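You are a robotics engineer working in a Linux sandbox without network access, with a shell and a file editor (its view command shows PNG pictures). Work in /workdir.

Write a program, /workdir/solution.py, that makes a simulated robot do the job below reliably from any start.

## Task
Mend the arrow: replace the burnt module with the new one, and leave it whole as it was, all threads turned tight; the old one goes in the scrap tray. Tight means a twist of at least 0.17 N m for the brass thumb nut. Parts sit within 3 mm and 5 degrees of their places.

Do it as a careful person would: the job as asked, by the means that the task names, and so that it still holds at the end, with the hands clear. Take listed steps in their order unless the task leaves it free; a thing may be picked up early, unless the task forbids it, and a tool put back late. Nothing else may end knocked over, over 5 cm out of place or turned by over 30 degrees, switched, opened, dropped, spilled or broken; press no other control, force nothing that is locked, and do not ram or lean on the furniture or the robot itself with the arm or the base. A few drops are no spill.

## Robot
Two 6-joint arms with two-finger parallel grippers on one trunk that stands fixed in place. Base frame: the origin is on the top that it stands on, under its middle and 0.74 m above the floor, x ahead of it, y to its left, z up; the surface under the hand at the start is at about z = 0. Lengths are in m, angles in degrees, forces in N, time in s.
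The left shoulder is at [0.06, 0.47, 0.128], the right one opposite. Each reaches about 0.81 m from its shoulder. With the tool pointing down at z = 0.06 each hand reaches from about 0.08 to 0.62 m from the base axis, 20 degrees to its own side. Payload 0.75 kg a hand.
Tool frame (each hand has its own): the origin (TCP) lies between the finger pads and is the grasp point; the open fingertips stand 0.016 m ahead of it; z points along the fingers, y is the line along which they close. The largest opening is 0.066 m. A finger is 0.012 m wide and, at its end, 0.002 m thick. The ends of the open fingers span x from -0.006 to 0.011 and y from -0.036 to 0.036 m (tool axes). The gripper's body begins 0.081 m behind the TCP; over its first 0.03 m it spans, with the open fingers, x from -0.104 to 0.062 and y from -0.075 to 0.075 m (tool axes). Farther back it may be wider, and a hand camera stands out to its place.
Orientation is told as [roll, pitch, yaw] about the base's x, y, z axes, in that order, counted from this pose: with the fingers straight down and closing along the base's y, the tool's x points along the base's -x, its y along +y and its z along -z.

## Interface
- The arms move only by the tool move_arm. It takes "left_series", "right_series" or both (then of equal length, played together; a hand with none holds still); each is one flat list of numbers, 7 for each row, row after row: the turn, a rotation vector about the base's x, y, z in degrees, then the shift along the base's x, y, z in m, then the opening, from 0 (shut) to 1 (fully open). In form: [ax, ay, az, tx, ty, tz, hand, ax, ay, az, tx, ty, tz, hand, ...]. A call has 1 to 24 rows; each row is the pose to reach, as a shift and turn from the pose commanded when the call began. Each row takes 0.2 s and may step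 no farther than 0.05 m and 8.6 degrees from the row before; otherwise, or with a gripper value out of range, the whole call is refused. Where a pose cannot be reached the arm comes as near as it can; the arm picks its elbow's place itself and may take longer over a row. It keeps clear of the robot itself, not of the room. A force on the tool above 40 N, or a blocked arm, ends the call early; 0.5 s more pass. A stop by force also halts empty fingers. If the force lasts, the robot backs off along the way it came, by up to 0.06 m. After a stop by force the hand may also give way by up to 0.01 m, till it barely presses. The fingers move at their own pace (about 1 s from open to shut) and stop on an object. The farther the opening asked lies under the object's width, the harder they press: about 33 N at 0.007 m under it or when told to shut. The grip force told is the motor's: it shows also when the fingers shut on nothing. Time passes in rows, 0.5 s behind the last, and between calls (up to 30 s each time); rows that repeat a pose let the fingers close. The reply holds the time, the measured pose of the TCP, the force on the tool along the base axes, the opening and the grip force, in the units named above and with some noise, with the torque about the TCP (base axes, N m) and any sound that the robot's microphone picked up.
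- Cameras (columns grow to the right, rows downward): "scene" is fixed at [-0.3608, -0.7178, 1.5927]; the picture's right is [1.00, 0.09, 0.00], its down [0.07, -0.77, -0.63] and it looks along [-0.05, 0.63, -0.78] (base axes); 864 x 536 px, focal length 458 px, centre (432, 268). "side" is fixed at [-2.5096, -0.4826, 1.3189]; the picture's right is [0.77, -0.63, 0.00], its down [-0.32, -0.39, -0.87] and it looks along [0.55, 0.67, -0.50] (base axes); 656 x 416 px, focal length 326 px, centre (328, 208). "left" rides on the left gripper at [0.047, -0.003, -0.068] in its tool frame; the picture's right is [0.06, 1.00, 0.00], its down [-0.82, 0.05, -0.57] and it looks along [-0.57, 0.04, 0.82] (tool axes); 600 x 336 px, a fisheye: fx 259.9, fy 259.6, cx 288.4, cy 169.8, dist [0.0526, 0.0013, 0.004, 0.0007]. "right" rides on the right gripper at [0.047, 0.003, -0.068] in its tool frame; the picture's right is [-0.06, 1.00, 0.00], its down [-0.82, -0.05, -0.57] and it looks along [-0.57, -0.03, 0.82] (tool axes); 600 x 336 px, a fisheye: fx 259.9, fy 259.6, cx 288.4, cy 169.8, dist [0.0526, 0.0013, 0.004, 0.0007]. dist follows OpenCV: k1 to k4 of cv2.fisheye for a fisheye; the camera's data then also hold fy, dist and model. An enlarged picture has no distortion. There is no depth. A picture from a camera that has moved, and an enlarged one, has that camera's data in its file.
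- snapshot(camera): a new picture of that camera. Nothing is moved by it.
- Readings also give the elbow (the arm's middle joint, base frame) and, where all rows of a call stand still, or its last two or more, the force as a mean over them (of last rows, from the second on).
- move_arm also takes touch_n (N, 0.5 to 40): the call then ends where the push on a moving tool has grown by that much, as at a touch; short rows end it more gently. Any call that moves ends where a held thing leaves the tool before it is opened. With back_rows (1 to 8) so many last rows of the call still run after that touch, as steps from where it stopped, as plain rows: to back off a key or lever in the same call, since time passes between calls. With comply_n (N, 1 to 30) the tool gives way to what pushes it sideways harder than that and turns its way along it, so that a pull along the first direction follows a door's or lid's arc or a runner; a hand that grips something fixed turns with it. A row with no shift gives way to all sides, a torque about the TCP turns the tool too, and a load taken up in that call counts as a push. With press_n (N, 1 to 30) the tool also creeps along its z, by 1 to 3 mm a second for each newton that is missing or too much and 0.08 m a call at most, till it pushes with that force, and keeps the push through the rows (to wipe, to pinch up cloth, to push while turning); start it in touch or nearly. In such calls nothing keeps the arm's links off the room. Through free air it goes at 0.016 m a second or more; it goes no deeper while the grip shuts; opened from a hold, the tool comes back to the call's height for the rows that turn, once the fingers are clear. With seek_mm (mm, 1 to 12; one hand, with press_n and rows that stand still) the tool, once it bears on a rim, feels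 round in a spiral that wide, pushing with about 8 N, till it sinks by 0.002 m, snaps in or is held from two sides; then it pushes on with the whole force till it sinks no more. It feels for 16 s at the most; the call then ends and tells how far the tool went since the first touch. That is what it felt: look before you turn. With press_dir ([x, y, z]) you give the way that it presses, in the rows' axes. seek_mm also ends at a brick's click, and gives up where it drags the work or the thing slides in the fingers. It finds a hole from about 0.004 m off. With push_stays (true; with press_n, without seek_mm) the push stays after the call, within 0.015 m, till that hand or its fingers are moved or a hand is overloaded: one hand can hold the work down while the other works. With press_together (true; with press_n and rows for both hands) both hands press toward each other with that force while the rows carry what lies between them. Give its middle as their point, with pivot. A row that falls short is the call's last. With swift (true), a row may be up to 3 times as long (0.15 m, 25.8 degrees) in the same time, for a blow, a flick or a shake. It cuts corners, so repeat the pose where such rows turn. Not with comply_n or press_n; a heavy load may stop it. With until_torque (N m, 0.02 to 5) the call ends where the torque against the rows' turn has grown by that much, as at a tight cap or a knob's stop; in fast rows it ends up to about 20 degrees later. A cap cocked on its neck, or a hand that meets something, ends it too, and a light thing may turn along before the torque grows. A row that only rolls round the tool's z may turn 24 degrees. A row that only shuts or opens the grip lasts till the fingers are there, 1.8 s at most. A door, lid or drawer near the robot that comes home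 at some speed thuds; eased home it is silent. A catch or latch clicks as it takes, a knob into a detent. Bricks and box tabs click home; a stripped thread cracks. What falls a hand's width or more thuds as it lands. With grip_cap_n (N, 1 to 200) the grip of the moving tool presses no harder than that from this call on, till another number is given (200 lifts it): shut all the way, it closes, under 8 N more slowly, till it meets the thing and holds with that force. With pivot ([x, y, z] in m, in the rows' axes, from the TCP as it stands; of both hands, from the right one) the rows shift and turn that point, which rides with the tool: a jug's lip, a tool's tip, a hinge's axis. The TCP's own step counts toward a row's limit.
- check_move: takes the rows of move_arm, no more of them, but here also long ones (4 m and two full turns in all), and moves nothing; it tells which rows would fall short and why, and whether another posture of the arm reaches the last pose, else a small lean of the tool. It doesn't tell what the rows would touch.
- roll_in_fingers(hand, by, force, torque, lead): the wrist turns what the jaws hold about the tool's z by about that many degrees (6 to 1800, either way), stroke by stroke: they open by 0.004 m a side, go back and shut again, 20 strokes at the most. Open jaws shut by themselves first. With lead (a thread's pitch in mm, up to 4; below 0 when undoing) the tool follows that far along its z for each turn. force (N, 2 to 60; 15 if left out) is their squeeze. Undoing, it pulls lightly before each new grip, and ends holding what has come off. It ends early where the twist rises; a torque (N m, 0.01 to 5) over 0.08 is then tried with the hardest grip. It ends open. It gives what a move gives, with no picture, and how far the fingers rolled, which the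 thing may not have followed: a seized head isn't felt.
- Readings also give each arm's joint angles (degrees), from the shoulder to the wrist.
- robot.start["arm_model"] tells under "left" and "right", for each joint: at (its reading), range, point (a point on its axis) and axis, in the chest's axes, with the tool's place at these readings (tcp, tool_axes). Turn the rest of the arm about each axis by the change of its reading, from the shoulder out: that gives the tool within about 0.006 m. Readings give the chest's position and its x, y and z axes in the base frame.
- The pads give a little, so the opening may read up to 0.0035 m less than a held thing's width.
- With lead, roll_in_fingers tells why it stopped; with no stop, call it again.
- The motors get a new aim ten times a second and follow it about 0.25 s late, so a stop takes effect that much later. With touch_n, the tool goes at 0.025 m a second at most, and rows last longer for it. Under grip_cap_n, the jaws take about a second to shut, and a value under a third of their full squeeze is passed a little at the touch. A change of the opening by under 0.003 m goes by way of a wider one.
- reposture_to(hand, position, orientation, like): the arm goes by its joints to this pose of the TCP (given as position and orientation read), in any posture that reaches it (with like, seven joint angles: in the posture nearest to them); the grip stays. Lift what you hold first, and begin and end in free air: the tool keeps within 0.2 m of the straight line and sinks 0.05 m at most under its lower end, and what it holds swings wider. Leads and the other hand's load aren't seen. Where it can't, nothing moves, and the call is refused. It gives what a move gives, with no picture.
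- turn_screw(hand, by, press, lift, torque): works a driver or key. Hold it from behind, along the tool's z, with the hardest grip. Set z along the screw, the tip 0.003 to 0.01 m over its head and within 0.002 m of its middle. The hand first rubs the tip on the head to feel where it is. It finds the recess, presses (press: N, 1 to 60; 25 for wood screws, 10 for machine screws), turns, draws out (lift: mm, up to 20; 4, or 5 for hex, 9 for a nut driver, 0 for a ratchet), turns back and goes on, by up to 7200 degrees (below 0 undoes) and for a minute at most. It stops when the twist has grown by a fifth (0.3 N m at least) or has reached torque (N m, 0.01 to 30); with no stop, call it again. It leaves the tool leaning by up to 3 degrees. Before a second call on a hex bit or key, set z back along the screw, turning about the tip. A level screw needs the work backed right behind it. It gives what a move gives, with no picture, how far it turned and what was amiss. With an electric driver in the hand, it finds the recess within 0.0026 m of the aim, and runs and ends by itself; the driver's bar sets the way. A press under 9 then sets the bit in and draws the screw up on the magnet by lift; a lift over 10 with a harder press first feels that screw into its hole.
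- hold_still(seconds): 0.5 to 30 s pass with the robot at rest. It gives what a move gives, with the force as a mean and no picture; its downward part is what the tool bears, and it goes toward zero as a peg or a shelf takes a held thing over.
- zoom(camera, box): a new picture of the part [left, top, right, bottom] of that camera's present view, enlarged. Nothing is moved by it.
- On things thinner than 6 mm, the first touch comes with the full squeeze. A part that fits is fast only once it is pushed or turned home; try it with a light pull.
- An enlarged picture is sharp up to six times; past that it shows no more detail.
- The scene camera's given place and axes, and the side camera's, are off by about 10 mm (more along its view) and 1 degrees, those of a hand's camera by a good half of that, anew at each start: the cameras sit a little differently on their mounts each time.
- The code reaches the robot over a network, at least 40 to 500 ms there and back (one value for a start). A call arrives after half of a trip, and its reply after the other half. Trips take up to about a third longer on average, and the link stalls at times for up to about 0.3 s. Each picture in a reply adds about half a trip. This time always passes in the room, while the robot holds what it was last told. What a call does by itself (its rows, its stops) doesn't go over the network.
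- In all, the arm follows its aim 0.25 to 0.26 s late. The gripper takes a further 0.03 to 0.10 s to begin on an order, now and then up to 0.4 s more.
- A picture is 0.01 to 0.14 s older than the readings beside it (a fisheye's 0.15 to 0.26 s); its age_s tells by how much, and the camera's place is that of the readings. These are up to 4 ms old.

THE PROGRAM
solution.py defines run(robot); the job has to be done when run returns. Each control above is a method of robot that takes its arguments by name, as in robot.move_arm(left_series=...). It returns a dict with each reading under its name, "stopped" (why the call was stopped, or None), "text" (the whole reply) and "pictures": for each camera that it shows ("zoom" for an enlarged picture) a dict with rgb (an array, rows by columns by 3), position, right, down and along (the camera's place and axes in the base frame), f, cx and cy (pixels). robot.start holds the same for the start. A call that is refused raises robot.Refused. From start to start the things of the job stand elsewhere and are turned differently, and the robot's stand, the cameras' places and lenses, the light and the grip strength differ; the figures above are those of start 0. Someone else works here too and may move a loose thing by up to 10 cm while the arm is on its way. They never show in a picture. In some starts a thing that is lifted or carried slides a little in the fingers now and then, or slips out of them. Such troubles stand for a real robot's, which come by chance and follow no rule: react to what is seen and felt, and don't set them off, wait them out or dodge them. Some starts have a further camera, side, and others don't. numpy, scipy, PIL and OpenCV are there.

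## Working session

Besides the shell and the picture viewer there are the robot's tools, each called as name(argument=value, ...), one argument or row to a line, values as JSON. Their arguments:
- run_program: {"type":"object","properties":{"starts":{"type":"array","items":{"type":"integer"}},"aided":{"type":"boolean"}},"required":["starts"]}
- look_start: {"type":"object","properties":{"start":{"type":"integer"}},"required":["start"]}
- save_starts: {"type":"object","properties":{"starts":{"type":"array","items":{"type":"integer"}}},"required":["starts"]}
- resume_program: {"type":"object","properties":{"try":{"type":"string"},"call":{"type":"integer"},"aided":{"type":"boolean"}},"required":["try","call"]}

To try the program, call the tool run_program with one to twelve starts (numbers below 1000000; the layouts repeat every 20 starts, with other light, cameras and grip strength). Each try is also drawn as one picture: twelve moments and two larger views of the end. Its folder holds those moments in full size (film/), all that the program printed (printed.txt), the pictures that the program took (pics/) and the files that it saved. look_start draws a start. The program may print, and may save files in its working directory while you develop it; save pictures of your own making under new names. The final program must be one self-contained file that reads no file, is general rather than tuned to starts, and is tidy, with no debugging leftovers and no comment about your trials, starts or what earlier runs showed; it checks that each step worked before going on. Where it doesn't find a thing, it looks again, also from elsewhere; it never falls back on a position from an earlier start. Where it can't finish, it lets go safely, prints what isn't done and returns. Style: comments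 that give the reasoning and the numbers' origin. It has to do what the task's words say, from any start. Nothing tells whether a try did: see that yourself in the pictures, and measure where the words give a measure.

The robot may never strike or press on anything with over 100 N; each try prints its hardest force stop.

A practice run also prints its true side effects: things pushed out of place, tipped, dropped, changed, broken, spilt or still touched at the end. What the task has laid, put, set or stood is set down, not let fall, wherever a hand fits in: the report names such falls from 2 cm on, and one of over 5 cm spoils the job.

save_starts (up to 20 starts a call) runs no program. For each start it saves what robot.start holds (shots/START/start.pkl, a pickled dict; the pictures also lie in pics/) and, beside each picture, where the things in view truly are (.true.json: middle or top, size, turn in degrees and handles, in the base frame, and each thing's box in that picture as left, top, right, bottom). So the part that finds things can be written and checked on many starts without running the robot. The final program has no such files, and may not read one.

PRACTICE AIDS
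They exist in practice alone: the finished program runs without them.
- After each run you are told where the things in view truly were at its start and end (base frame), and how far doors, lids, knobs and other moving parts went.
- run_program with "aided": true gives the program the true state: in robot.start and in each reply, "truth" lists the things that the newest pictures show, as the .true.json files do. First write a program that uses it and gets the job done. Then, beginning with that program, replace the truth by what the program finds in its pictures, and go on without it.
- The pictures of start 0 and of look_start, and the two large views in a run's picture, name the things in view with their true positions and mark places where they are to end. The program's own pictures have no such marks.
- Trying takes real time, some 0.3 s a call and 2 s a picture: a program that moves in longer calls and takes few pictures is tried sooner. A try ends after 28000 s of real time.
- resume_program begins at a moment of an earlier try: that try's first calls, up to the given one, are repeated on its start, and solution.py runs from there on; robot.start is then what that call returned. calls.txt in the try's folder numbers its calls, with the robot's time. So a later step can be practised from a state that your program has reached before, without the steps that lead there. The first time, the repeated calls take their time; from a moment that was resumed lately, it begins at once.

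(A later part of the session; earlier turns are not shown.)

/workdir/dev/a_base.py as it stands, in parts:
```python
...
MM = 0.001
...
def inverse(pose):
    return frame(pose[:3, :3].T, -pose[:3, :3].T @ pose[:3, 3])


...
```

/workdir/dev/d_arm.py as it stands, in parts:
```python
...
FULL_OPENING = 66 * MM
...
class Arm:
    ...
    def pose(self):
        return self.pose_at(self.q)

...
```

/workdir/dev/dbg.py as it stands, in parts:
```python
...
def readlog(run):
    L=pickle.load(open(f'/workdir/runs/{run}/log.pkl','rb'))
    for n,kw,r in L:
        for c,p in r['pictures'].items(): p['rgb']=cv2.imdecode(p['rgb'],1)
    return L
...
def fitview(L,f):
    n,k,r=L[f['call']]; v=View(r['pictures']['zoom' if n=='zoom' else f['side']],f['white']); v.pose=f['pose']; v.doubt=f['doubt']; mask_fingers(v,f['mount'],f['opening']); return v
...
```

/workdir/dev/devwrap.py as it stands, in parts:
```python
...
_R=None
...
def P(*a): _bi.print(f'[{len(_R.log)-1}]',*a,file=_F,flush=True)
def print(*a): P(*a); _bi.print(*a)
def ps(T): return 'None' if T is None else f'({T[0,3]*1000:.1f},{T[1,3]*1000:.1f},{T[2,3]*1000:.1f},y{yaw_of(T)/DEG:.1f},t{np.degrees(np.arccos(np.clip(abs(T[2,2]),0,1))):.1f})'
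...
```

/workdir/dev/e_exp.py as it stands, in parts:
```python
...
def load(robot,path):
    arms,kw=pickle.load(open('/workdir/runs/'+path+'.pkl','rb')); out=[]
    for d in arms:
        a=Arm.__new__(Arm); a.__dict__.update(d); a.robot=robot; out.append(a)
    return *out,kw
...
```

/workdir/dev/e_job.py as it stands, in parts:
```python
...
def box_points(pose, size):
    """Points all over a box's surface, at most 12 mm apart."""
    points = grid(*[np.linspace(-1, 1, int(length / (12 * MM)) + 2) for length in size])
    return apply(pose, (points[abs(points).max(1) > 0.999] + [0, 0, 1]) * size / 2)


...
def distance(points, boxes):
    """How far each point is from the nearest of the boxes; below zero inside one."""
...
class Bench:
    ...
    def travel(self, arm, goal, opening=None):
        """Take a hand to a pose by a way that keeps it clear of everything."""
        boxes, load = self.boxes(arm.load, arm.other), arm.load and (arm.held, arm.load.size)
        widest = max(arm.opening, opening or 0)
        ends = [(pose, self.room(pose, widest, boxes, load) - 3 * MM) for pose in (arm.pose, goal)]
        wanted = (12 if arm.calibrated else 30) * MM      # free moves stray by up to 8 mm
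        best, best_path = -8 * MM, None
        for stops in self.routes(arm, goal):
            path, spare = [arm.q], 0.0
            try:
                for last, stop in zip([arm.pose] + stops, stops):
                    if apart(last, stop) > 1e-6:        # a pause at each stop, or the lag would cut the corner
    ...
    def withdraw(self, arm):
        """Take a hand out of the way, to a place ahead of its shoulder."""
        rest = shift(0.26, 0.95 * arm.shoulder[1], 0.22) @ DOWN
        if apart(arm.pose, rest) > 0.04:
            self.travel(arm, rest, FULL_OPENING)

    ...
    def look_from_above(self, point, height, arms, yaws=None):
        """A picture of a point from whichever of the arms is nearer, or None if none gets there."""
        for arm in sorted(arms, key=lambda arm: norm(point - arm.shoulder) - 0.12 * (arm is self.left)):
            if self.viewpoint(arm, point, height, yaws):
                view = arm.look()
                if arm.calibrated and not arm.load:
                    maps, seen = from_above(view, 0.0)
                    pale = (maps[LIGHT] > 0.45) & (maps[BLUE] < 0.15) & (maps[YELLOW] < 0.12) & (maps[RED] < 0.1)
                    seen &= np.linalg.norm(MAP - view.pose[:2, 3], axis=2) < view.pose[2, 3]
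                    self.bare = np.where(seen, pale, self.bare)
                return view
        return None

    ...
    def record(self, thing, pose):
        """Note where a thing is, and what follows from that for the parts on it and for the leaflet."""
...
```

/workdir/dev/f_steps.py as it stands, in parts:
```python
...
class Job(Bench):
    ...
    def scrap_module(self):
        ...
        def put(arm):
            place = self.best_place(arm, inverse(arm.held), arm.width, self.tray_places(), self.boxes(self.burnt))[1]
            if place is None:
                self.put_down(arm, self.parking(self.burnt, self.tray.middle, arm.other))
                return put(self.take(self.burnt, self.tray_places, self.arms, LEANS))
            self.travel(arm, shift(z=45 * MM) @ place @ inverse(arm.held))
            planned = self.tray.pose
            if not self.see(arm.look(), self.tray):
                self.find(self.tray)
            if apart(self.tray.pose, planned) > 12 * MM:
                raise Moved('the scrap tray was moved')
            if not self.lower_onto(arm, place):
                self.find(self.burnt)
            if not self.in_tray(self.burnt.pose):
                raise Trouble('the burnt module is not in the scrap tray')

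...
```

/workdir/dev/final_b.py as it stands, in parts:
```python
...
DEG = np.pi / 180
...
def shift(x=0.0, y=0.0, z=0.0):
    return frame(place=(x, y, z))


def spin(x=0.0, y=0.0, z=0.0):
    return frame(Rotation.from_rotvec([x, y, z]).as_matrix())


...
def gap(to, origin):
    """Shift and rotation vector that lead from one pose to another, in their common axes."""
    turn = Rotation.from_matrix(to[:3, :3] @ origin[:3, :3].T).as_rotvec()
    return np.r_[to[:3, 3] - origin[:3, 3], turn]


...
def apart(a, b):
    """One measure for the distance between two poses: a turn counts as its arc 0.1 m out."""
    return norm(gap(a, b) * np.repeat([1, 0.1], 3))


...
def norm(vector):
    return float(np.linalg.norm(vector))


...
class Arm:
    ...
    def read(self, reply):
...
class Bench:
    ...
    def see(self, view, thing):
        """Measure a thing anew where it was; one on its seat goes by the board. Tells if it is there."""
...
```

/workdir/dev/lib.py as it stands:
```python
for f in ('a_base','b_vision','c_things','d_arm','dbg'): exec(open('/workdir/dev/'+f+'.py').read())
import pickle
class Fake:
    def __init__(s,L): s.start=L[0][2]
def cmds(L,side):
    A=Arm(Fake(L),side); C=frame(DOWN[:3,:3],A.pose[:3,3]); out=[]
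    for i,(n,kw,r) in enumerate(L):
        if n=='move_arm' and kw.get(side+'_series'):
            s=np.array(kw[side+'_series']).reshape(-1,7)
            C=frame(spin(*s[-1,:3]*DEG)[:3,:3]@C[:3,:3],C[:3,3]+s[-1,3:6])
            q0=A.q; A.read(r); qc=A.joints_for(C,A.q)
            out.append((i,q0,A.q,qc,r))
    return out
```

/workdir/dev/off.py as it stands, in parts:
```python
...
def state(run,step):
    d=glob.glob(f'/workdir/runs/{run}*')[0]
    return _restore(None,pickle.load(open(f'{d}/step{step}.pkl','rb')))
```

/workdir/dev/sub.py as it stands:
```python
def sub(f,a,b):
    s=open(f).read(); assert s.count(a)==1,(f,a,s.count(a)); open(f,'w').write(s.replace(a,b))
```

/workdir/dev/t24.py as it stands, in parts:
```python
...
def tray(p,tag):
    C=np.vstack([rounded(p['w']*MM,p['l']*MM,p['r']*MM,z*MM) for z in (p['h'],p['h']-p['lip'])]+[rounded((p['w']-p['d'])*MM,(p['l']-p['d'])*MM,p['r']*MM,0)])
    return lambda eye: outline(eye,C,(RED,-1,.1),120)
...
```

```bash
cd /workdir/dev; cat devwrap.py; grep -n "withdraw\|FULL_OPENING)" e_job.py f_steps.py
```

```text
# ======== dev only
import pickle as _pk, time as _tm, traceback as _tb, sys as _sys
np.set_printoptions(suppress=True,linewidth=220,precision=2)
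U=np.array([1000]*3+[57.3]*3)
RESUME=None; UNTIL=99; VERBOSE=1; REPLAY=None; CHAOS=None
#CFG
class Logged:
    def __init__(s,robot):
        s._r=robot; s.start=robot.start; s.Refused=robot.Refused; s.log=[('start',{},s._pack(robot.start))]; s.views=[]; s.old=[]
        if REPLAY:
            import re
            first=int(re.search(r'\[(\d+)\] CHECKPOINT %d'%RESUME[1],open(f'/workdir/runs/{RESUME[0]}/trace.txt').read()).group(1))
            L=_pk.load(open(f'/workdir/runs/{RESUME[0]}/log.pkl','rb')); s.log=L[:first+1]; s.old=L[first+1:REPLAY+1]
    def _pack(s,r):
        o={k:v for k,v in r.items() if k!='pictures'}
        o['pictures']={c:{k:(cv2.imencode('.png',v)[1] if k=='rgb' else v) for k,v in p.items()} for c,p in r.get('pictures',{}).items() if c not in('scene','side')}
        return o
    def __getattr__(s,n):
        f=getattr(s._r,n)
        def g(**kw):
            if s.old:
                on,ok,r=s.old.pop(0); assert on==n,(on,n)
                assert all(np.allclose(ok[k],kw[k],atol=2e-4) for k in ok if 'series' in k),'replay differs'
                r=dict(r,pictures={c:{k:(cv2.imdecode(v,1) if k=='rgb' else v) for k,v in p.items()} for c,p in r['pictures'].items()})
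            else: r=f(**kw)
            s.log.append((n,kw,s._pack(r)))
            if r.get('stopped'): P('  STOP',r['stopped'])
            if r.get('heard'): P('  HEARD',r['heard'])
            return r
        return g
_R=None
import builtins as _bi
_F=None
def P(*a): _bi.print(f'[{len(_R.log)-1}]',*a,file=_F,flush=True)
def print(*a): P(*a); _bi.print(*a)
def ps(T): return 'None' if T is None else f'({T[0,3]*1000:.1f},{T[1,3]*1000:.1f},{T[2,3]*1000:.1f},y{yaw_of(T)/DEG:.1f},t{np.degrees(np.arccos(np.clip(abs(T[2,2]),0,1))):.1f})'
def _wrap(cls,name,show):
    f=getattr(cls,name)
    def g(self,*a,**k):
        t=_tm.process_time(); r=f(self,*a,**k); m=show(self,r,*a,**k); t=_tm.process_time()-t
        if m: P(m,f'<{t:.0f}s>' if t>3 else '')
        return r
    setattr(cls,name,g)
def _fit(s,r,view,thing,guess,pivot,freedom):
    _R.views.append(dict(call=view.call,side=view.arm.side,pose=view.pose,mount=view.arm.mount,opening=view.opening,white=view.white,thing=thing.name,hooded=s.hood.seat is not None,attrs={k:v for k,v in thing.__dict__.items() if k in('look',)},guess=guess,fit=r.pose,share=r.share,count=r.count,doubt=view.doubt,pivot=pivot,freedom=freedom,hiders=[(p.pose,p.size) for p in s.parts if p is not thing and p.pose is not None]))
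    if r.share>.4 or VERBOSE>1: return f'  fit#{len(_R.views)-1} {thing.name} {r.share:.2f}/{r.count} {ps(r.pose)} d={gap(r.pose,guess)*U} s={np.sqrt(np.linalg.eigvalsh(r.covariance[:3,:3]).max())*1000:.1f}'
def _look(s,r,*a,**k): r.call=len(_R.log)-1; r.opening=s.opening
_wrap(Arm,'look',_look); _wrap(Bench,'fit',_fit)
_wrap(Bench,'travel',lambda s,r,arm,goal,*a,**k:f'travel {arm.side} {ps(goal@DOWN)} miss {gap(arm.pose,goal)*U} q {(arm.q/DEG).round()} sag {(arm.command-arm.q-arm.lead)/DEG}')
_wrap(Arm,'settle',lambda s,r,goal,*a,**k:f'  settle {gap(s.pose@TIPS,goal@TIPS)*U}')
_wrap(Arm,'set_down',lambda s,r,d,**k:f'  set_down {d*1000:.1f} -> {ps(s.pose@DOWN)} F {s.force} load {ps(s.load.pose) if s.load else None}')
_wrap(Arm,'press',lambda s,r,f,*a,**k:f'  press {s.side} {f} -> {ps(s.pose@DOWN)} F {s.force} other {s.other.force} load {ps(s.load.pose) if s.load else None}')
_wrap(Arm,'roll',lambda s,r,f,*a,**k:f'  roll {f/DEG:.0f} -> {ps(s.pose@DOWN)} J6 {s.q[5]/DEG:.1f} lead {s.lead[5]/DEG:.2f} F {s.force} T {s.torque} op {s.opening}' if s.load else None)
_wrap(Bench,'recover',lambda s,r:f'RECOVER {truth()}')
_wrap(Bench,'calibrate',lambda s,r,S:f'calib {s.left.offset/DEG} {s.right.offset/DEG} board {ps(s.board.pose)}')
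_wrap(Bench,'mount_camera',lambda s,r,arm:f'mount {arm.mount[:3,3]*1000}')
_wrap(Bench,'find',lambda s,r,t,*a,**k:f'FOUND {t.name} {ps(t.pose)} back {np.interp(t.pose[1,3],MAP_Y,s.back):.3f}')
_wrap(Bench,'see_load',lambda s,r,v:f'  held {r} {gap(inverse(DOWN)@v.arm.held,np.eye(4))[:3]*1000} tilt {np.degrees(np.arccos(abs(v.arm.held[2,2]))):.1f}')
_wrap(Job,'grip',lambda s,r,arm,t,*a,**k:f'GRIP {t.name} {arm.side} {arm.opening} {ps(arm.pose@DOWN)}')
_wrap(Job,'plan',lambda s,r,t,pl,*a,**k:f'plan {t.name} {len(pl)} places -> '+(f'{r[0].side} {ps(r[1]@DOWN)}' if r else 'None'))
_wrap(Job,'plan_pull',lambda s,r,m:f'plan_pull {ps(r[0]@DOWN)} {r[0][:3,2]} hold {ps(r[1]@TIPS@DOWN)} {r[1][:3,2]}')
_wrap(Job,'off_seat',lambda s,r,v,t,*a:f'  off_seat {t.name} {None if r is None else r*U}')
_wrap(Job,'regrip_nut',lambda s,r,*a,**k:f'  nut height {r*1000:.2f} board {ps(s.board.pose)}')
_wrap(Job,'over_seat',lambda s,r,arm,seat:f'  over_seat {None if r is None else r*U}')
_wrap(Job,'screw_down',lambda s,r,*a:f'TWIST {r:.2f}')
_wrap(Job,'stroke',lambda s,r:f'stroke {np.array(r)/DEG}')
_call=Arm.call; _budget={}; _STEP=None; _rng=None
def _chaos(self,control,**a):
    global _rng
    key=self.side+'_series'
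    if CHAOS and control=='move_arm' and self.load and self.load.seat is None and key in a and not self.other.pressing:
        _rng=_rng or np.random.default_rng(int(_R.start['pictures']['left']['rgb'].sum())+CHAOS.get('seed',0))
        tag=(_STEP,self.load.name); rows=np.array(a[key]).reshape(-1,7); far=np.linalg.norm(rows[-1,3:6])
        if far>.012 and rows[-1,6]==0 and _budget.setdefault(tag,CHAOS['n'])>0 and _rng.random()<CHAOS['p']*(1 if far>.05 else .5):
            _budget[tag]-=1
            k=_rng.integers(min(len(rows),19)); rows=np.vstack([rows,rows[-1:].repeat(5,0)])[:k+4]; rows[k:,6]=min(1,(self.opening+.010)/.066)
            _call(self,'move_arm',**{key:rows.ravel().tolist()}); P('CHAOS drop',self.load.name,ps(self.load.pose))
            r=dict(_call(self,'move_arm',**{key:[0,0,0,0,0,0,float(rows[-1,6])]*2})); self.opening=0; r['stopped']='the held thing left the tool'; self.grip=float(rows[-1,6]); return r
    return _call(self,control,**a)
Arm.call=_chaos
_THINGS=('board','tray','new','nut','hood','burnt')
def _state(j):
    name=lambda t: next((n for n in _THINGS if getattr(j,n) is t),None)
    return dict(job={k:v for k,v in j.__dict__.items() if k not in _THINGS+('robot','left','right','arms','parts','sounds')},things={n:{k:v for k,v in getattr(j,n).__dict__.items() if k!='hood'} for n in _THINGS},
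        arms=[({k:v for k,v in a.__dict__.items() if k not in('robot','other','load','sounds')},name(a.load)) for a in j.arms])
def _restore(robot,st):
    j=_Job.__new__(_Job); j.__dict__.update(st['job']); j.robot=robot; j.sounds=[]; j.tried=getattr(j,'tried',[]); j.back=j.back+np.zeros(len(MAP_Y))
    for n,c in zip(_THINGS,(Board,Tray,NewModule,Nut,Hood,BurntModule)): t=c.__new__(c); t.__dict__.update(st['things'][n]); setattr(j,n,t)
    j.board.hood=j.hood
    j.parts=[j.nut,j.hood,j.burnt,j.new]; arms=[]
    for d,l in st['arms']:
        a=Arm.__new__(Arm); a.__dict__.update(d); a.robot=robot; a.sounds=j.sounds; a.load=getattr(j,l) if l else None; arms.append(a)
    j.left,j.right=j.arms=tuple(arms); j.left.other,j.right.other=j.right,j.left
    return j
def truth():
    for n,k,r in _R.log[::-1]:
        if r.get('truth'): return [(t['name'][:9],t['centre'],t['yaw'],t['tilt']) for t in r['truth'] if 'centre' in t and 'neon' not in t['name'] and 'leaf' not in t['name']]
_Job=Job
def _mk(robot):
    return _restore(robot,_pk.load(open(f'/workdir/runs/{RESUME[0]}/step{RESUME[1]}.pkl','rb'))) if RESUME else _Job(robot)
def _step(i,f):
    def g(job):
        if RESUME and i<=RESUME[1] or i>UNTIL: return
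        global _STEP; _STEP=i; P('=====',f.__name__)
        try: f(job)
        except Exception: _tb.print_exc(file=_F); raise
        _pk.dump(_state(job),open(f'step{i}.pkl','wb')); P('CHECKPOINT',i,f.__name__,truth() or '')
    return g
_run=run
def run(robot):
    global _R,STEPS,Job,_F
    _F=open('trace.txt','w')
    _R=Logged(robot); S=STEPS; STEPS=[(_step(i,f),w) for i,(f,w) in enumerate(S)]; Job=_mk
    try: _run(_R)
    finally: Job=_Job; STEPS=S; _pk.dump(_R.log,open('log.pkl','wb')); _pk.dump(_R.views,open('fits.pkl','wb'))
e_job.py:139:            arm.grip = min(1.0, opening / FULL_OPENING)
e_job.py:142:    def withdraw(self, arm):
e_job.py:146:            self.travel(arm, rest, FULL_OPENING)
e_job.py:153:        self.withdraw(arm.other)
e_job.py:158:                self.travel(arm, pose, None if arm.load else FULL_OPENING)
e_job.py:410:            self.withdraw(self.right)
f_steps.py:109:        self.withdraw(arm.other)
f_steps.py:427:        self.withdraw(left)
f_steps.py:458:            self.withdraw(right)
f_steps.py:549:        self.persist(lambda _: [self.withdraw(arm) for arm in self.arms], 3)
f_steps.py:565:                self.withdraw(arm)
```

```bash
cd /workdir/dev; cat off.py; echo -----; cat refit.py | head -50; echo ----; cat t93.py; grep -a "scrap tray" /workdir/runs/058_start900/trace.txt | cut -c1-150
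```

```text
import glob,os,pickle
for f in ('a_base','b_vision','c_things','d_arm','e_job','f_steps','dbg'): exec(open('/workdir/dev/'+f+'.py').read())
_w=open('/workdir/dev/devwrap.py').read()
exec(_w[_w.index('_THINGS='):_w.index('def truth')]); exec(_w[_w.index('def ps('):_w.index('def _wrap')]); _Job=Job
U=np.array([1000]*3+[57.3]*3)
def state(run,step):
    d=glob.glob(f'/workdir/runs/{run}*')[0]
    return _restore(None,pickle.load(open(f'{d}/step{step}.pkl','rb')))
-----
exec(open('/workdir/dev/lib.py').read())
import sys,glob,os
U=np.array([1000]*3+[57.3]*3)
run=os.path.basename(glob.glob(f'/workdir/runs/{sys.argv[1]}*')[0])
L=readlog(run); F=pickle.load(open(f'/workdir/runs/{run}/fits.pkl','rb')); ims=[]
for i in sys.argv[2:]:
    f=F[int(i)]; v=fitview(L,f); th=thing_of(f)
    hid=[b for b in f['hiders'] if not (abs(apply(inverse(b[0]@shift(z=b[1][2]/2)),f['guess'][:3,3]))-b[1]/2).max()<-.003]
    r=locate([(v,th.model)],f['guess'],f['pivot'],f['freedom'],hid)
    print(i,f['thing'],f"{f['share']:.2f}/{f['count']} -> {r.share:.2f}/{r.count}",gap(r.pose,f['fit'])*U)
    ims.append(crop_overlay(v,r.pose,th,text=f"#{i} c{f['call']} {f['thing']} {r.share:.2f}/{r.count}",hidden_by=hid))
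save('fit',tile(ims,3 if len(ims)<10 else 4))
----
exec(open('/workdir/dev/off.py').read())
import time
for run in ('057_start837','057_start835','057_start838','057_start820'):
    j=state(run,2); j.tried=[]; m=j.burnt; m.seat=Board.SOCKET; j.record(j.board,j.board.pose)
    print(run)
    for k in range(7):
        t=time.time(); g,h=j.plan_pull(m); j.tried+=[m.pose@g,j.board.pose@h]
        print('  ',ps(g@DOWN),g[:3,2],ps(h@TIPS@DOWN),h[:3,2],'%.1f'%(time.time()-t))
    print([tuple(np.round(np.array(j.stroke())/DEG)) for k in range(10)])
[48]   fit#10 scrap tray 0.90/108 (345.3,-44.1,-1.3,y135.5,t0.2) d=[ 3.28  3.89 -1.26 -0.17  0.14 -4.51] s=1.5 
[48]   fit#12 scrap tray 0.95/91 (342.8,-46.7,-0.2,y135.2,t0.1) d=[ 2.83 -0.73 -0.19 -0.04  0.1   5.19] s=1.1 
[48]   fit#14 scrap tray 1.00/77 (338.1,-48.0,-0.7,y134.9,t0.1) d=[ 0.11 -4.03 -0.72 -0.05  0.09 -5.11] s=0.9 
[50]   fit#16 scrap tray 1.00/88 (338.9,-47.5,-0.4,y134.9,t0.1) d=[ 0.82  0.48 -0.44  0.07  0.08  0.04] s=0.3 
[50] FOUND scrap tray (338.9,-47.5,-0.4,y134.9,t0.1) back 0.420 
[218]   fit#83 scrap tray 0.93/42 (339.7,-47.8,-0.5,y135.0,t0.0) d=[ 0.74 -0.24 -0.5   0.01  0.    0.04] s=0.3 
```

```bash
cd /workdir/dev; cat lib.py | head -40; grep -n "def " dbg.py; nproc; cat > t94.py <<'E'
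exec(open('/workdir/dev/off.py').read())
import sys
from multiprocessing import Pool
def one(d):
    run=os.path.basename(d); L=readlog(run); F=pickle.load(open(d+'/fits.pkl','rb'))
    j=state(run,2)
    k=[i for i,f in enumerate(F) if f['thing']=='scrap tray' and f['opening']<.04]
    if not k: return []
    f=F[k[-1]]; v=fitview(L,f); v.arm=getattr(j,f['side']); true=f['fit']
    for p,h in zip(j.parts,f['hiders']): p.pose=h[0]
    rng=np.random.default_rng(1); out=[]
    for n in range(14):
        r=rng.uniform(.012,.07); a=rng.uniform(0,6.28)
        j.tray.pose=shift(r*np.cos(a),r*np.sin(a))@true@spin(z=rng.uniform(-15,15)*DEG); g=j.tray.pose
        ok=j.see(v,j.tray)
        out.append((run,r*1000,ok,norm(gap(j.tray.pose,true)[:2])*1000,apart(j.tray.pose,g)*1000))
    return out
if __name__=='__main__':
    with Pool(4) as p: R=sum(p.map(one,sorted(glob.glob('/workdir/runs/058*'))),[])
    print(len(R),'seen',sum(r[2] for r in R))
    for r in R:
        if r[2] and r[3]>5: print(r[0],'moved %.0f err %.0f apart %.0f'%(r[1],r[3],r[4]))
E
time OMP_NUM_THREADS=1 python3 t94.py
```

```text
for f in ('a_base','b_vision','c_things','d_arm','dbg'): exec(open('/workdir/dev/'+f+'.py').read())
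import pickle
class Fake:
    def __init__(s,L): s.start=L[0][2]
def cmds(L,side):
    A=Arm(Fake(L),side); C=frame(DOWN[:3,:3],A.pose[:3,3]); out=[]
    for i,(n,kw,r) in enumerate(L):
        if n=='move_arm' and kw.get(side+'_series'):
            s=np.array(kw[side+'_series']).reshape(-1,7)
            C=frame(spin(*s[-1,:3]*DEG)[:3,:3]@C[:3,:3],C[:3,3]+s[-1,3:6])
            q0=A.q; A.read(r); qc=A.joints_for(C,A.q)
            out.append((i,q0,A.q,qc,r))
    return out
3:def save(n,img): cv2.imwrite('/workdir/pics/'+n+'.png',np.ascontiguousarray(img[...,::-1]))
4:def readlog(run):
9:def tile(ims,cols):
14:def overlay(view,pose,model,sc=1.0,img=None,text='',col=(255,0,255),hidden_by=()):
27:def bundle(items,make,p0,sig,reaches=(.03,.02,.012,.008,.006,.006),posesig=(.01,.01,.01,.1,.1,.1)):
46:        def res(f,dp,six):
64:def views_of(run,arms,kinds=('snapshot',),first=0):
72:def layouts():
82:    def __init__(s,k): s.start=pickle.load(open(f'/workdir/shots/{k}/start.pkl','rb'))
83:def fitview(L,f):
85:def thing_of(f):
87:def crop_overlay(v,pose,thing,sc=4,half=None,text='',hidden_by=()):
2
168 seen 45
058_start912 moved 14 err 13 apart 3
058_start917 moved 14 err 8 apart 11
real	1m15.182s
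user	2m10.382s
sys	0m7.065s
```

```bash
cd /workdir/dev; cat > e5.py <<'E'
exec(open('sub.py').read())
sub('e_job.py','''        """Take a hand to a pose by a way that keeps it clear of everything."""
        boxes, load = self.boxes(arm.load, arm.other), arm.load and (arm.held, arm.load.size)
''','''        """Take a hand to a pose by a way that keeps it clear of everything. Only an empty hand changes its opening."""
        boxes, load = self.boxes(arm.load, arm.other), arm.load and (arm.held, arm.load.size)
        opening = None if load else opening
''')
sub('e_job.py','self.travel(arm, pose, None if arm.load else FULL_OPENING)','self.travel(arm, pose, FULL_OPENING)')
sub('e_job.py','''        """A picture of a point from whichever of the arms is nearer, or None if none gets there."""
        for arm in sorted(arms, key=lambda arm: norm(point - arm.shoulder) - 0.12 * (arm is self.left)):
''','''        """A picture of a point from whichever of the arms is nearer, or None if none gets there.
        A hand with a load goes first, or it would have to carry that out of the other's way."""
        for arm in sorted(arms, key=lambda arm: (not arm.load, norm(point - arm.shoulder) - 0.12 * (arm is self.left))):
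''')
sub('f_steps.py','''            self.travel(arm, shift(z=45 * MM) @ place @ inverse(arm.held))
            planned = self.tray.pose
''','''            self.withdraw(arm.other)
            self.travel(arm, shift(z=45 * MM) @ place @ inverse(arm.held))
            planned = self.tray.pose
''')
sub('devwrap.py','CHAOS=None','CHAOS=None; SHIFT=None')
sub('devwrap.py','''P('=====',f.__name__)
''','''P('=====',f.__name__)
        if SHIFT: _shift(job,i)
''')
sub('devwrap.py','def _step(i,f):','''def _shift(job,i):
    seed=int(_R.start['pictures']['left']['rgb'].sum()); rng=np.random.default_rng(seed+i)
    todo=[job.tray]*(i==3)+[job.board]*(i in (1+seed%6,1+(seed+3)%6))
    for t in todo:
        mine=[t]+[p for p in job.parts if t is job.board and p.seat is not None]
        others=[b for o in [job.board,job.tray]+job.parts if o not in mine for b in o.boxes()]
        for n in range(300):
            r=rng.uniform(.03,.1); a=rng.uniform(0,6.28); p=shift(r*np.cos(a),r*np.sin(a))@t.pose@spin(z=rng.uniform(-15,15)*DEG); pts=box_points(p,t.size)
            if distance(pts,others).min()>.01 and pts[:,0].min()>.07 and pts[:,0].max()<job.back.min()+.01 and p[1,3]>(0.06 if t is job.board else -.19):
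                b=job.back; P('SHIFT',t.name,ps(t.pose),'->',ps(p)); job.record(t,p); job.back=b; break
def _step(i,f):''')
E
python3 e5.py && ./mk.sh "SHIFT=1" && awk 'length>120' a_base.py b_vision.py c_things.py d_arm.py e_job.py f_steps.py
```

```text
2150 ../solution.py
```

run_program(
  starts=[1025,1101,1103,1106,1108,1111,1112,1114,1116,1119],
  aided=true,
)

```text
start 1025: the program ran to its end; ended at 1070 s after 507 calls; force stops 0; side effects: none; picture: runs/060_start1025/film.png
truly, at the start (base frame, m): arrow sign board middle [0.232, 0.179, 0.024], turned -107.0 degrees; grey hood middle [0.21, 0.107, 0.026], turned -107.0 degrees; new module middle [0.264, 0.004, 0.01], turned -93.0 degrees; brass thumb nut middle [0.186, 0.114, 0.047], turned -107.0 degrees; scrap tray top [0.301, -0.12, 0.004], turned 154.0 degrees; scrap tray middle [0.301, -0.12, 0.012], turned 154.0 degrees; arrow sign leaflet middle [0.558, 0.015, 0.133], turned -92.0 degrees; blue neon vee middle [0.294, -0.315, 0.008], turned -86.0 degrees; orange neon curl middle [0.391, -0.34, 0.008], turned -98.0 degrees; long blue neon stroke middle [0.195, -0.315, 0.008], turned -93.0 degrees; yellow neon reel middle [0.545, 0.405, 0.018], turned -138.0 degrees
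truly, at the end (base frame, m): arrow sign board middle [0.224, 0.183, 0.024], turned -111.0 degrees; grey hood middle [0.198, 0.113, 0.026], turned -111.0 degrees; new module middle [0.212, 0.108, 0.022], turned -111.0 degrees; brass thumb nut middle [0.175, 0.122, 0.047], turned -144.0 degrees; burnt module middle [0.304, -0.119, 0.014], turned -34.0 degrees; scrap tray top [0.301, -0.119, 0.004], turned 154.0 degrees; marked clear plate middle [0.27, -0.53, 0.005], turned -90.0 degrees; blue neon vee middle [0.294, -0.315, 0.008], turned -86.0 degrees; long blue neon stroke middle [0.195, -0.315, 0.008], turned -93.0 degrees; orange neon curl middle [0.391, -0.34, 0.008], turned -98.0 degrees; gel glue bottle middle [0.385, -0.725, 0.061], turned -90.0 degrees; orange neon arc middle [0.225, 0.714, 0.008], turned 180.0 degrees; cocktail sign leaflet middle [0.569, -0.53, 0.133], turned -90.0 degrees; yellow neon reel middle [0.545, 0.405, 0.018], turned -138.0 degrees; scrap tray middle [0.301, -0.119, 0.012], turned 154.0 degrees; white neon leg middle [0.273, 0.83, 0.008], turned -93.0 degrees
Trying again: the scrap tray was moved.
Trying again: the hood and its seat do not show as they did.
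The arrow is mended.

start 1101: the program ran to its end; ended at 898 s after 451 calls; force stops 0; side effects: none; picture: runs/060_start1101/film.png
truly, at the start (base frame, m): arrow sign board middle [0.234, 0.135, 0.024], turned -127.0 degrees; grey hood middle [0.188, 0.075, 0.026], turned -127.0 degrees; new module middle [0.175, -0.145, 0.01], turned -141.0 degrees; brass thumb nut middle [0.168, 0.09, 0.047], turned -127.0 degrees; scrap tray top [0.345, -0.115, 0.004], turned -90.0 degrees; scrap tray middle [0.345, -0.115, 0.012], turned -90.0 degrees; arrow sign leaflet middle [0.517, 0.038, 0.133], turned -89.0 degrees; yellow neon reel middle [0.545, 0.405, 0.018], turned -138.0 degrees; blue neon vee middle [0.295, -0.315, 0.008], turned -86.0 degrees; long blue neon stroke middle [0.195, -0.315, 0.008], turned -93.0 degrees; orange neon curl middle [0.392, -0.34, 0.008], turned -98.0 degrees
truly, at the end (base frame, m): arrow sign board middle [0.23, 0.136, 0.024], turned -130.0 degrees; grey hood middle [0.182, 0.078, 0.026], turned -130.0 degrees; brass thumb nut middle [0.163, 0.094, 0.047], turned -160.0 degrees; burnt module middle [0.348, -0.119, 0.014], turned -123.0 degrees; scrap tray top [0.345, -0.115, 0.004], turned -90.0 degrees; marked clear plate middle [0.27, -0.53, 0.005], turned -90.0 degrees; blue neon vee middle [0.295, -0.315, 0.008], turned -86.0 degrees; long blue neon stroke middle [0.195, -0.315, 0.008], turned -93.0 degrees; orange neon curl middle [0.392, -0.34, 0.008], turned -98.0 degrees; orange neon arc middle [0.225, 0.714, 0.008], turned -180.0 degrees; cocktail sign leaflet middle [0.569, -0.53, 0.133], turned -90.0 degrees; yellow neon reel middle [0.545, 0.405, 0.018], turned -138.0 degrees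; scrap tray middle [0.345, -0.115, 0.012], turned -90.0 degrees; white neon leg middle [0.273, 0.83, 0.008], turned -93.0 degrees; orange neon reel middle [0.575, 0.69, 0.018], turned -138.0 degrees
Trying again: the scrap tray was moved.
Trying again: the thumb nut and its seat do not show as they did.
The arrow is mended.

start 1103: the program ran to its end; ended at 1076 s after 475 calls; force stops 0; side effects: none; picture: runs/060_start1103/film.png
truly, at the start (base frame, m): arrow sign board middle [0.318, 0.133, 0.024], turned -135.0 degrees; grey hood middle [0.266, 0.079, 0.026], turned -135.0 degrees; new module middle [0.174, -0.166, 0.01], turned -113.0 degrees; brass thumb nut middle [0.248, 0.097, 0.047], turned -135.0 degrees; scrap tray top [0.345, -0.115, 0.004], turned -90.0 degrees; scrap tray middle [0.345, -0.115, 0.012], turned -90.0 degrees; arrow sign leaflet middle [0.567, 0.018, 0.133], turned -91.0 degrees; blue neon vee middle [0.294, -0.315, 0.008], turned -86.0 degrees; orange neon curl middle [0.391, -0.34, 0.008], turned -98.0 degrees; long blue neon stroke middle [0.195, -0.315, 0.008], turned -93.0 degrees; yellow neon reel middle [0.545, 0.405, 0.018], turned -138.0 degrees
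truly, at the end (base frame, m): arrow sign board middle [0.32, 0.136, 0.024], turned -139.0 degrees; grey hood middle [0.264, 0.087, 0.026], turned -139.0 degrees; brass thumb nut middle [0.247, 0.106, 0.047], turned -146.0 degrees; burnt module middle [0.344, -0.119, 0.014], turned 43.0 degrees; scrap tray top [0.345, -0.115, 0.004], turned -90.0 degrees; marked clear plate middle [0.27, -0.53, 0.005], turned -90.0 degrees; blue neon vee middle [0.294, -0.315, 0.008], turned -86.0 degrees; long blue neon stroke middle [0.195, -0.315, 0.008], turned -93.0 degrees; orange neon curl middle [0.391, -0.34, 0.008], turned -98.0 degrees; cocktail sign leaflet middle [0.569, -0.53, 0.133], turned -90.0 degrees; orange neon arc middle [0.225, 0.714, 0.008], turned 180.0 degrees; gel glue bottle middle [0.385, -0.725, 0.061], turned -90.0 degrees; yellow neon reel middle [0.545, 0.405, 0.018], turned -138.0 degrees; scrap tray middle [0.345, -0.115, 0.012], turned -90.0 degrees; white neon leg middle [0.273, 0.83, 0.008], turned -93.0 degrees; orange neon reel middle [0.575, 0.69, 0.018], turned -138.0 degrees
Trying again: the scrap tray was moved.
The arrow is mended.

start 1106: the program ran to its end; ended at 1115 s after 579 calls; force stops 0; side effects: none; picture: runs/060_start1106/film.png
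truly, at the start (base frame, m): arrow sign board middle [0.358, 0.122, 0.024], turned -82.0 degrees; grey hood middle [0.369, 0.048, 0.026], turned -82.0 degrees; new module middle [0.284, -0.114, 0.01], turned 69.0 degrees; brass thumb nut middle [0.344, 0.045, 0.047], turned -82.0 degrees; scrap tray top [0.395, -0.115, 0.004], turned -90.0 degrees; scrap tray middle [0.395, -0.115, 0.012], turned -90.0 degrees; blue neon vee middle [0.344, -0.315, 0.008], turned -86.0 degrees; orange neon curl middle [0.441, -0.34, 0.008], turned -98.0 degrees; long blue neon stroke middle [0.245, -0.315, 0.008], turned -93.0 degrees; arrow sign leaflet middle [0.59, 0.039, 0.133], turned -93.0 degrees; marked clear plate middle [0.32, -0.53, 0.005], turned -90.0 degrees; cocktail sign leaflet middle [0.619, -0.53, 0.133], turned -90.0 degrees; yellow neon reel middle [0.595, 0.405, 0.018], turned -138.0 degrees
truly, at the end (base frame, m): arrow sign board middle [0.354, 0.121, 0.024], turned -84.0 degrees; grey hood middle [0.362, 0.046, 0.026], turned -84.0 degrees; new module middle [0.376, 0.048, 0.022], turned -84.0 degrees; brass thumb nut middle [0.337, 0.044, 0.047], turned 144.0 degrees; burnt module middle [0.395, -0.113, 0.014], turned 89.0 degrees; scrap tray top [0.395, -0.115, 0.004], turned -90.0 degrees; marked clear plate middle [0.32, -0.53, 0.005], turned -90.0 degrees; long blue neon stroke middle [0.245, -0.315, 0.008], turned -93.0 degrees; blue neon vee middle [0.344, -0.315, 0.008], turned -86.0 degrees; orange neon curl middle [0.441, -0.34, 0.008], turned -98.0 degrees; orange neon arc middle [0.275, 0.714, 0.008], turned 180.0 degrees; cocktail sign leaflet middle [0.619, -0.53, 0.133], turned -90.0 degrees; yellow neon reel middle [0.595, 0.405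, 0.018], turned -138.0 degrees; scrap tray middle [0.395, -0.115, 0.012], turned -90.0 degrees; white neon leg middle [0.323, 0.83, 0.008], turned -93.0 degrees
Trying again: the burnt module was moved.
Trying again: the scrap tray was moved.
Trying again: the new module and its seat do not show as they did.
The arrow is mended.

start 1108: the program ran to its end; ended at 1077 s after 547 calls; force stops 0; side effects: none; picture: runs/060_start1108/film.png
truly, at the start (base frame, m): arrow sign board middle [0.216, 0.065, 0.024], turned -38.0 degrees; grey hood middle [0.274, 0.018, 0.026], turned -38.0 degrees; new module middle [0.411, 0.089, 0.01], turned 62.0 degrees; brass thumb nut middle [0.259, -0.001, 0.047], turned -38.0 degrees; scrap tray top [0.308, -0.151, 0.004], turned -79.0 degrees; scrap tray middle [0.308, -0.151, 0.012], turned -79.0 degrees; long blue neon stroke middle [0.245, -0.315, 0.008], turned -93.0 degrees; arrow sign leaflet middle [0.579, 0.008, 0.133], turned -83.0 degrees; blue neon vee middle [0.344, -0.315, 0.008], turned -86.0 degrees; orange neon curl middle [0.441, -0.34, 0.008], turned -98.0 degrees; yellow neon reel middle [0.595, 0.405, 0.018], turned -138.0 degrees
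truly, at the end (base frame, m): arrow sign board middle [0.212, 0.068, 0.024], turned -41.0 degrees; grey hood middle [0.269, 0.019, 0.026], turned -41.0 degrees; new module middle [0.278, 0.03, 0.022], turned -41.0 degrees; brass thumb nut middle [0.252, 0.0, 0.047], turned 136.0 degrees; burnt module middle [0.308, -0.151, 0.014], turned 107.0 degrees; scrap tray top [0.308, -0.151, 0.004], turned -79.0 degrees; marked clear plate middle [0.32, -0.53, 0.005], turned -90.0 degrees; long blue neon stroke middle [0.245, -0.315, 0.008], turned -93.0 degrees; blue neon vee middle [0.344, -0.315, 0.008], turned -86.0 degrees; orange neon curl middle [0.441, -0.34, 0.008], turned -98.0 degrees; orange neon arc middle [0.275, 0.714, 0.008], turned 180.0 degrees; scrap tray middle [0.308, -0.151, 0.012], turned -79.0 degrees; cocktail sign leaflet middle [0.619, -0.53, 0.133], turned -90.0 degrees; yellow neon reel middle [0.595, 0.405, 0.018], turned -138.0 degrees; white neon leg middle [0.323, 0.83, 0.008], turned -93.0 degrees
Trying again: the scrap tray was moved.
Trying again: the thumb nut and its seat do not show as they did.
The arrow is mended.

start 1111: the program ran to its end; ended at 1051 s after 515 calls; force stops 0; side effects: none; picture: runs/060_start1111/film.png
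truly, at the start (base frame, m): arrow sign board middle [0.313, 0.121, 0.024], turned -88.0 degrees; grey hood middle [0.315, 0.047, 0.026], turned -88.0 degrees; new module middle [0.39, -0.088, 0.01], turned -34.0 degrees; brass thumb nut middle [0.29, 0.046, 0.047], turned -88.0 degrees; scrap tray top [0.221, -0.164, 0.004], turned 69.0 degrees; scrap tray middle [0.221, -0.164, 0.012], turned 69.0 degrees; blue neon vee middle [0.294, -0.315, 0.008], turned -86.0 degrees; arrow sign leaflet middle [0.547, 0.015, 0.133], turned -87.0 degrees; orange neon curl middle [0.391, -0.34, 0.008], turned -98.0 degrees; long blue neon stroke middle [0.195, -0.315, 0.008], turned -93.0 degrees; yellow neon reel middle [0.545, 0.405, 0.018], turned -138.0 degrees; marked clear plate middle [0.27, -0.53, 0.005], turned -90.0 degrees
truly, at the end (base frame, m): arrow sign board middle [0.31, 0.123, 0.024], turned -90.0 degrees; grey hood middle [0.309, 0.049, 0.026], turned -90.0 degrees; new module middle [0.324, 0.048, 0.022], turned -90.0 degrees; brass thumb nut middle [0.284, 0.049, 0.047], turned -162.0 degrees; burnt module middle [0.219, -0.166, 0.014], turned 41.0 degrees; scrap tray top [0.221, -0.164, 0.004], turned 69.0 degrees; marked clear plate middle [0.27, -0.53, 0.005], turned -90.0 degrees; blue neon vee middle [0.294, -0.315, 0.008], turned -86.0 degrees; long blue neon stroke middle [0.195, -0.315, 0.008], turned -93.0 degrees; orange neon curl middle [0.391, -0.34, 0.008], turned -98.0 degrees; cocktail sign leaflet middle [0.569, -0.53, 0.133], turned -90.0 degrees; orange neon arc middle [0.225, 0.714, 0.008], turned 180.0 degrees; yellow neon reel middle [0.545, 0.405, 0.018], turned -138.0 degrees; scrap tray middle [0.221, -0.164, 0.012], turned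 69.0 degrees
Trying again: the scrap tray was moved.
Trying again: the new module and its seat do not show as they did.
The arrow is mended.

start 1112: the program ran to its end; ended at 994 s after 501 calls; force stops 0; side effects: none; picture: runs/060_start1112/film.png
truly, at the start (base frame, m): arrow sign board middle [0.192, 0.084, 0.024], turned -54.0 degrees; grey hood middle [0.236, 0.023, 0.026], turned -54.0 degrees; new module middle [0.297, -0.16, 0.01], turned -135.0 degrees; brass thumb nut middle [0.216, 0.008, 0.047], turned -54.0 degrees; scrap tray top [0.395, -0.065, 0.004], turned -90.0 degrees; scrap tray middle [0.395, -0.065, 0.012], turned -90.0 degrees; long blue neon stroke middle [0.245, -0.265, 0.008], turned -93.0 degrees; blue neon vee middle [0.344, -0.265, 0.008], turned -86.0 degrees; arrow sign leaflet middle [0.574, 0.088, 0.133], turned -87.0 degrees; orange neon curl middle [0.441, -0.29, 0.008], turned -98.0 degrees; marked clear plate middle [0.32, -0.48, 0.005], turned -90.0 degrees
truly, at the end (base frame, m): arrow sign board middle [0.19, 0.085, 0.024], turned -55.0 degrees; grey hood middle [0.232, 0.023, 0.026], turned -55.0 degrees; new module middle [0.245, 0.032, 0.022], turned -55.0 degrees; brass thumb nut middle [0.212, 0.009, 0.047], turned 131.0 degrees; burnt module middle [0.399, -0.066, 0.014], turned 62.0 degrees; scrap tray top [0.395, -0.065, 0.004], turned -90.0 degrees; marked clear plate middle [0.32, -0.48, 0.005], turned -90.0 degrees; long blue neon stroke middle [0.245, -0.265, 0.008], turned -93.0 degrees; blue neon vee middle [0.344, -0.265, 0.008], turned -86.0 degrees; orange neon curl middle [0.441, -0.29, 0.008], turned -98.0 degrees; gel glue bottle middle [0.435, -0.675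, 0.061], turned -90.0 degrees; cocktail sign leaflet middle [0.619, -0.48, 0.133], turned -90.0 degrees; orange neon arc middle [0.275, 0.764, 0.008], turned 180.0 degrees; yellow neon reel middle [0.595, 0.455, 0.018], turned -138.0 degrees
Trying again: the scrap tray was moved.
The arrow is mended.

start 1114: the program ran to its end; ended at 1069 s after 453 calls; force stops 0; side effects: none; picture: runs/060_start1114/film.png
truly, at the start (base frame, m): arrow sign board middle [0.333, 0.153, 0.024], turned -86.0 degrees; grey hood middle [0.338, 0.078, 0.026], turned -86.0 degrees; new module middle [0.23, -0.02, 0.01], turned -80.0 degrees; brass thumb nut middle [0.313, 0.076, 0.047], turned -86.0 degrees; scrap tray top [0.301, -0.122, 0.004], turned 118.0 degrees; scrap tray middle [0.301, -0.122, 0.012], turned 118.0 degrees; arrow sign leaflet middle [0.538, 0.044, 0.133], turned -86.0 degrees; blue neon vee middle [0.295, -0.315, 0.008], turned -86.0 degrees; long blue neon stroke middle [0.195, -0.315, 0.008], turned -93.0 degrees; orange neon curl middle [0.392, -0.34, 0.008], turned -98.0 degrees; yellow neon reel middle [0.545, 0.405, 0.018], turned -138.0 degrees
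truly, at the end (base frame, m): arrow sign board middle [0.322, 0.151, 0.024], turned -91.0 degrees; grey hood middle [0.32, 0.075, 0.026], turned -91.0 degrees; new module middle [0.335, 0.075, 0.022], turned -91.0 degrees; brass thumb nut middle [0.295, 0.076, 0.047], turned 15.0 degrees; burnt module middle [0.299, -0.121, 0.014], turned 104.0 degrees; scrap tray top [0.301, -0.122, 0.004], turned 118.0 degrees; marked clear plate middle [0.27, -0.53, 0.005], turned -90.0 degrees; blue neon vee middle [0.295, -0.315, 0.008], turned -86.0 degrees; long blue neon stroke middle [0.195, -0.315, 0.008], turned -93.0 degrees; orange neon curl middle [0.392, -0.34, 0.008], turned -98.0 degrees; cocktail sign leaflet middle [0.569, -0.53, 0.133], turned -90.0 degrees; orange neon arc middle [0.225, 0.714, 0.008], turned -180.0 degrees; yellow neon reel middle [0.545, 0.405, 0.018], turned -138.0 degrees; scrap tray middle [0.301, -0.122, 0.012], turned 118.0 degrees; white neon leg middle [0.273, 0.83, 0.008], turned -93.0 degrees; orange neon reel middle [0.575, 0.69, 0.018], turned -138.0 degrees
Trying again: the scrap tray was moved.
Trying again: the thumb nut and its seat do not show as they did.
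The arrow is mended.

start 1116: the program ran to its end; ended at 876 s after 469 calls; force stops 0; side effects: none; picture: runs/060_start1116/film.png
truly, at the start (base frame, m): arrow sign board middle [0.227, 0.157, 0.024], turned -63.0 degrees; grey hood middle [0.261, 0.09, 0.026], turned -63.0 degrees; new module middle [0.163, -0.119, 0.01], turned 80.0 degrees; brass thumb nut middle [0.239, 0.079, 0.047], turned -63.0 degrees; scrap tray top [0.276, -0.152, 0.004], turned 82.0 degrees; scrap tray middle [0.276, -0.152, 0.012], turned 82.0 degrees; arrow sign leaflet middle [0.571, -0.008, 0.133], turned -90.0 degrees; blue neon vee middle [0.294, -0.315, 0.008], turned -86.0 degrees; orange neon curl middle [0.391, -0.34, 0.008], turned -98.0 degrees; long blue neon stroke middle [0.195, -0.315, 0.008], turned -93.0 degrees; yellow neon reel middle [0.545, 0.405, 0.018], turned -138.0 degrees
truly, at the end (base frame, m): arrow sign board middle [0.224, 0.16, 0.024], turned -64.0 degrees; grey hood middle [0.257, 0.093, 0.026], turned -64.0 degrees; new module middle [0.271, 0.099, 0.022], turned -64.0 degrees; brass thumb nut middle [0.235, 0.082, 0.047], turned 45.0 degrees; burnt module middle [0.278, -0.153, 0.014], turned 37.0 degrees; scrap tray top [0.276, -0.152, 0.004], turned 82.0 degrees; marked clear plate middle [0.27, -0.53, 0.005], turned -90.0 degrees; blue neon vee middle [0.294, -0.315, 0.008], turned -86.0 degrees; long blue neon stroke middle [0.195, -0.315, 0.008], turned -93.0 degrees; orange neon curl middle [0.391, -0.34, 0.008], turned -98.0 degrees; gel glue bottle middle [0.385, -0.725, 0.061], turned -90.0 degrees; cocktail sign leaflet middle [0.569, -0.53, 0.133], turned -90.0 degrees; orange neon arc middle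 [0.225, 0.714, 0.008], turned 180.0 degrees; yellow neon reel middle [0.545, 0.405, 0.018], turned -138.0 degrees; scrap tray middle [0.276, -0.152, 0.012], turned 82.0 degrees; white neon leg middle [0.273, 0.83, 0.008], turned -93.0 degrees
Trying again: the scrap tray was moved.
Trying again: the new module and its seat do not show as they did.
The arrow is mended.

start 1119: the program ran to its end; ended at 1188 s after 563 calls; force stops 0; side effects: none; picture: runs/060_start1119/film.png
truly, at the start (base frame, m): arrow sign board middle [0.192, 0.071, 0.024], turned -106.0 degrees; grey hood middle [0.171, -0.001, 0.026], turned -106.0 degrees; new module middle [0.337, 0.062, 0.01], turned 46.0 degrees; brass thumb nut middle [0.147, 0.006, 0.047], turned -106.0 degrees; scrap tray top [0.395, -0.065, 0.004], turned -90.0 degrees; scrap tray middle [0.395, -0.065, 0.012], turned -90.0 degrees; blue neon vee middle [0.345, -0.265, 0.008], turned -86.0 degrees; long blue neon stroke middle [0.245, -0.265, 0.008], turned -93.0 degrees; orange neon curl middle [0.442, -0.29, 0.008], turned -98.0 degrees; arrow sign leaflet middle [0.586, 0.083, 0.133], turned -83.0 degrees; marked clear plate middle [0.32, -0.48, 0.005], turned -90.0 degrees
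truly, at the end (base frame, m): arrow sign board middle [0.187, 0.073, 0.024], turned -109.0 degrees; grey hood middle [0.162, 0.003, 0.026], turned -109.0 degrees; new module middle [0.176, -0.003, 0.022], turned -109.0 degrees; brass thumb nut middle [0.138, 0.011, 0.047], turned 16.0 degrees; burnt module middle [0.396, -0.064, 0.014], turned 108.0 degrees; scrap tray top [0.395, -0.065, 0.004], turned -90.0 degrees; marked clear plate middle [0.32, -0.48, 0.005], turned -90.0 degrees; long blue neon stroke middle [0.245, -0.265, 0.008], turned -93.0 degrees; blue neon vee middle [0.345, -0.265, 0.008], turned -86.0 degrees; gel glue bottle middle [0.435, -0.675, 0.061], turned -90.0 degrees; orange neon curl middle [0.442, -0.29, 0.008], turned -98.0 degrees; cocktail sign leaflet middle [0.619, -0.48, 0.133], turned -90.0 degrees; orange neon arc middle [0.275, 0.765, 0.008], turned -180.0 degrees; yellow neon reel middle [0.595, 0.455, 0.018], turned -138.0 degrees
Trying again: the scrap tray was moved.
Trying again: the hood and its seat do not show as they did.
The arrow is mended.
```

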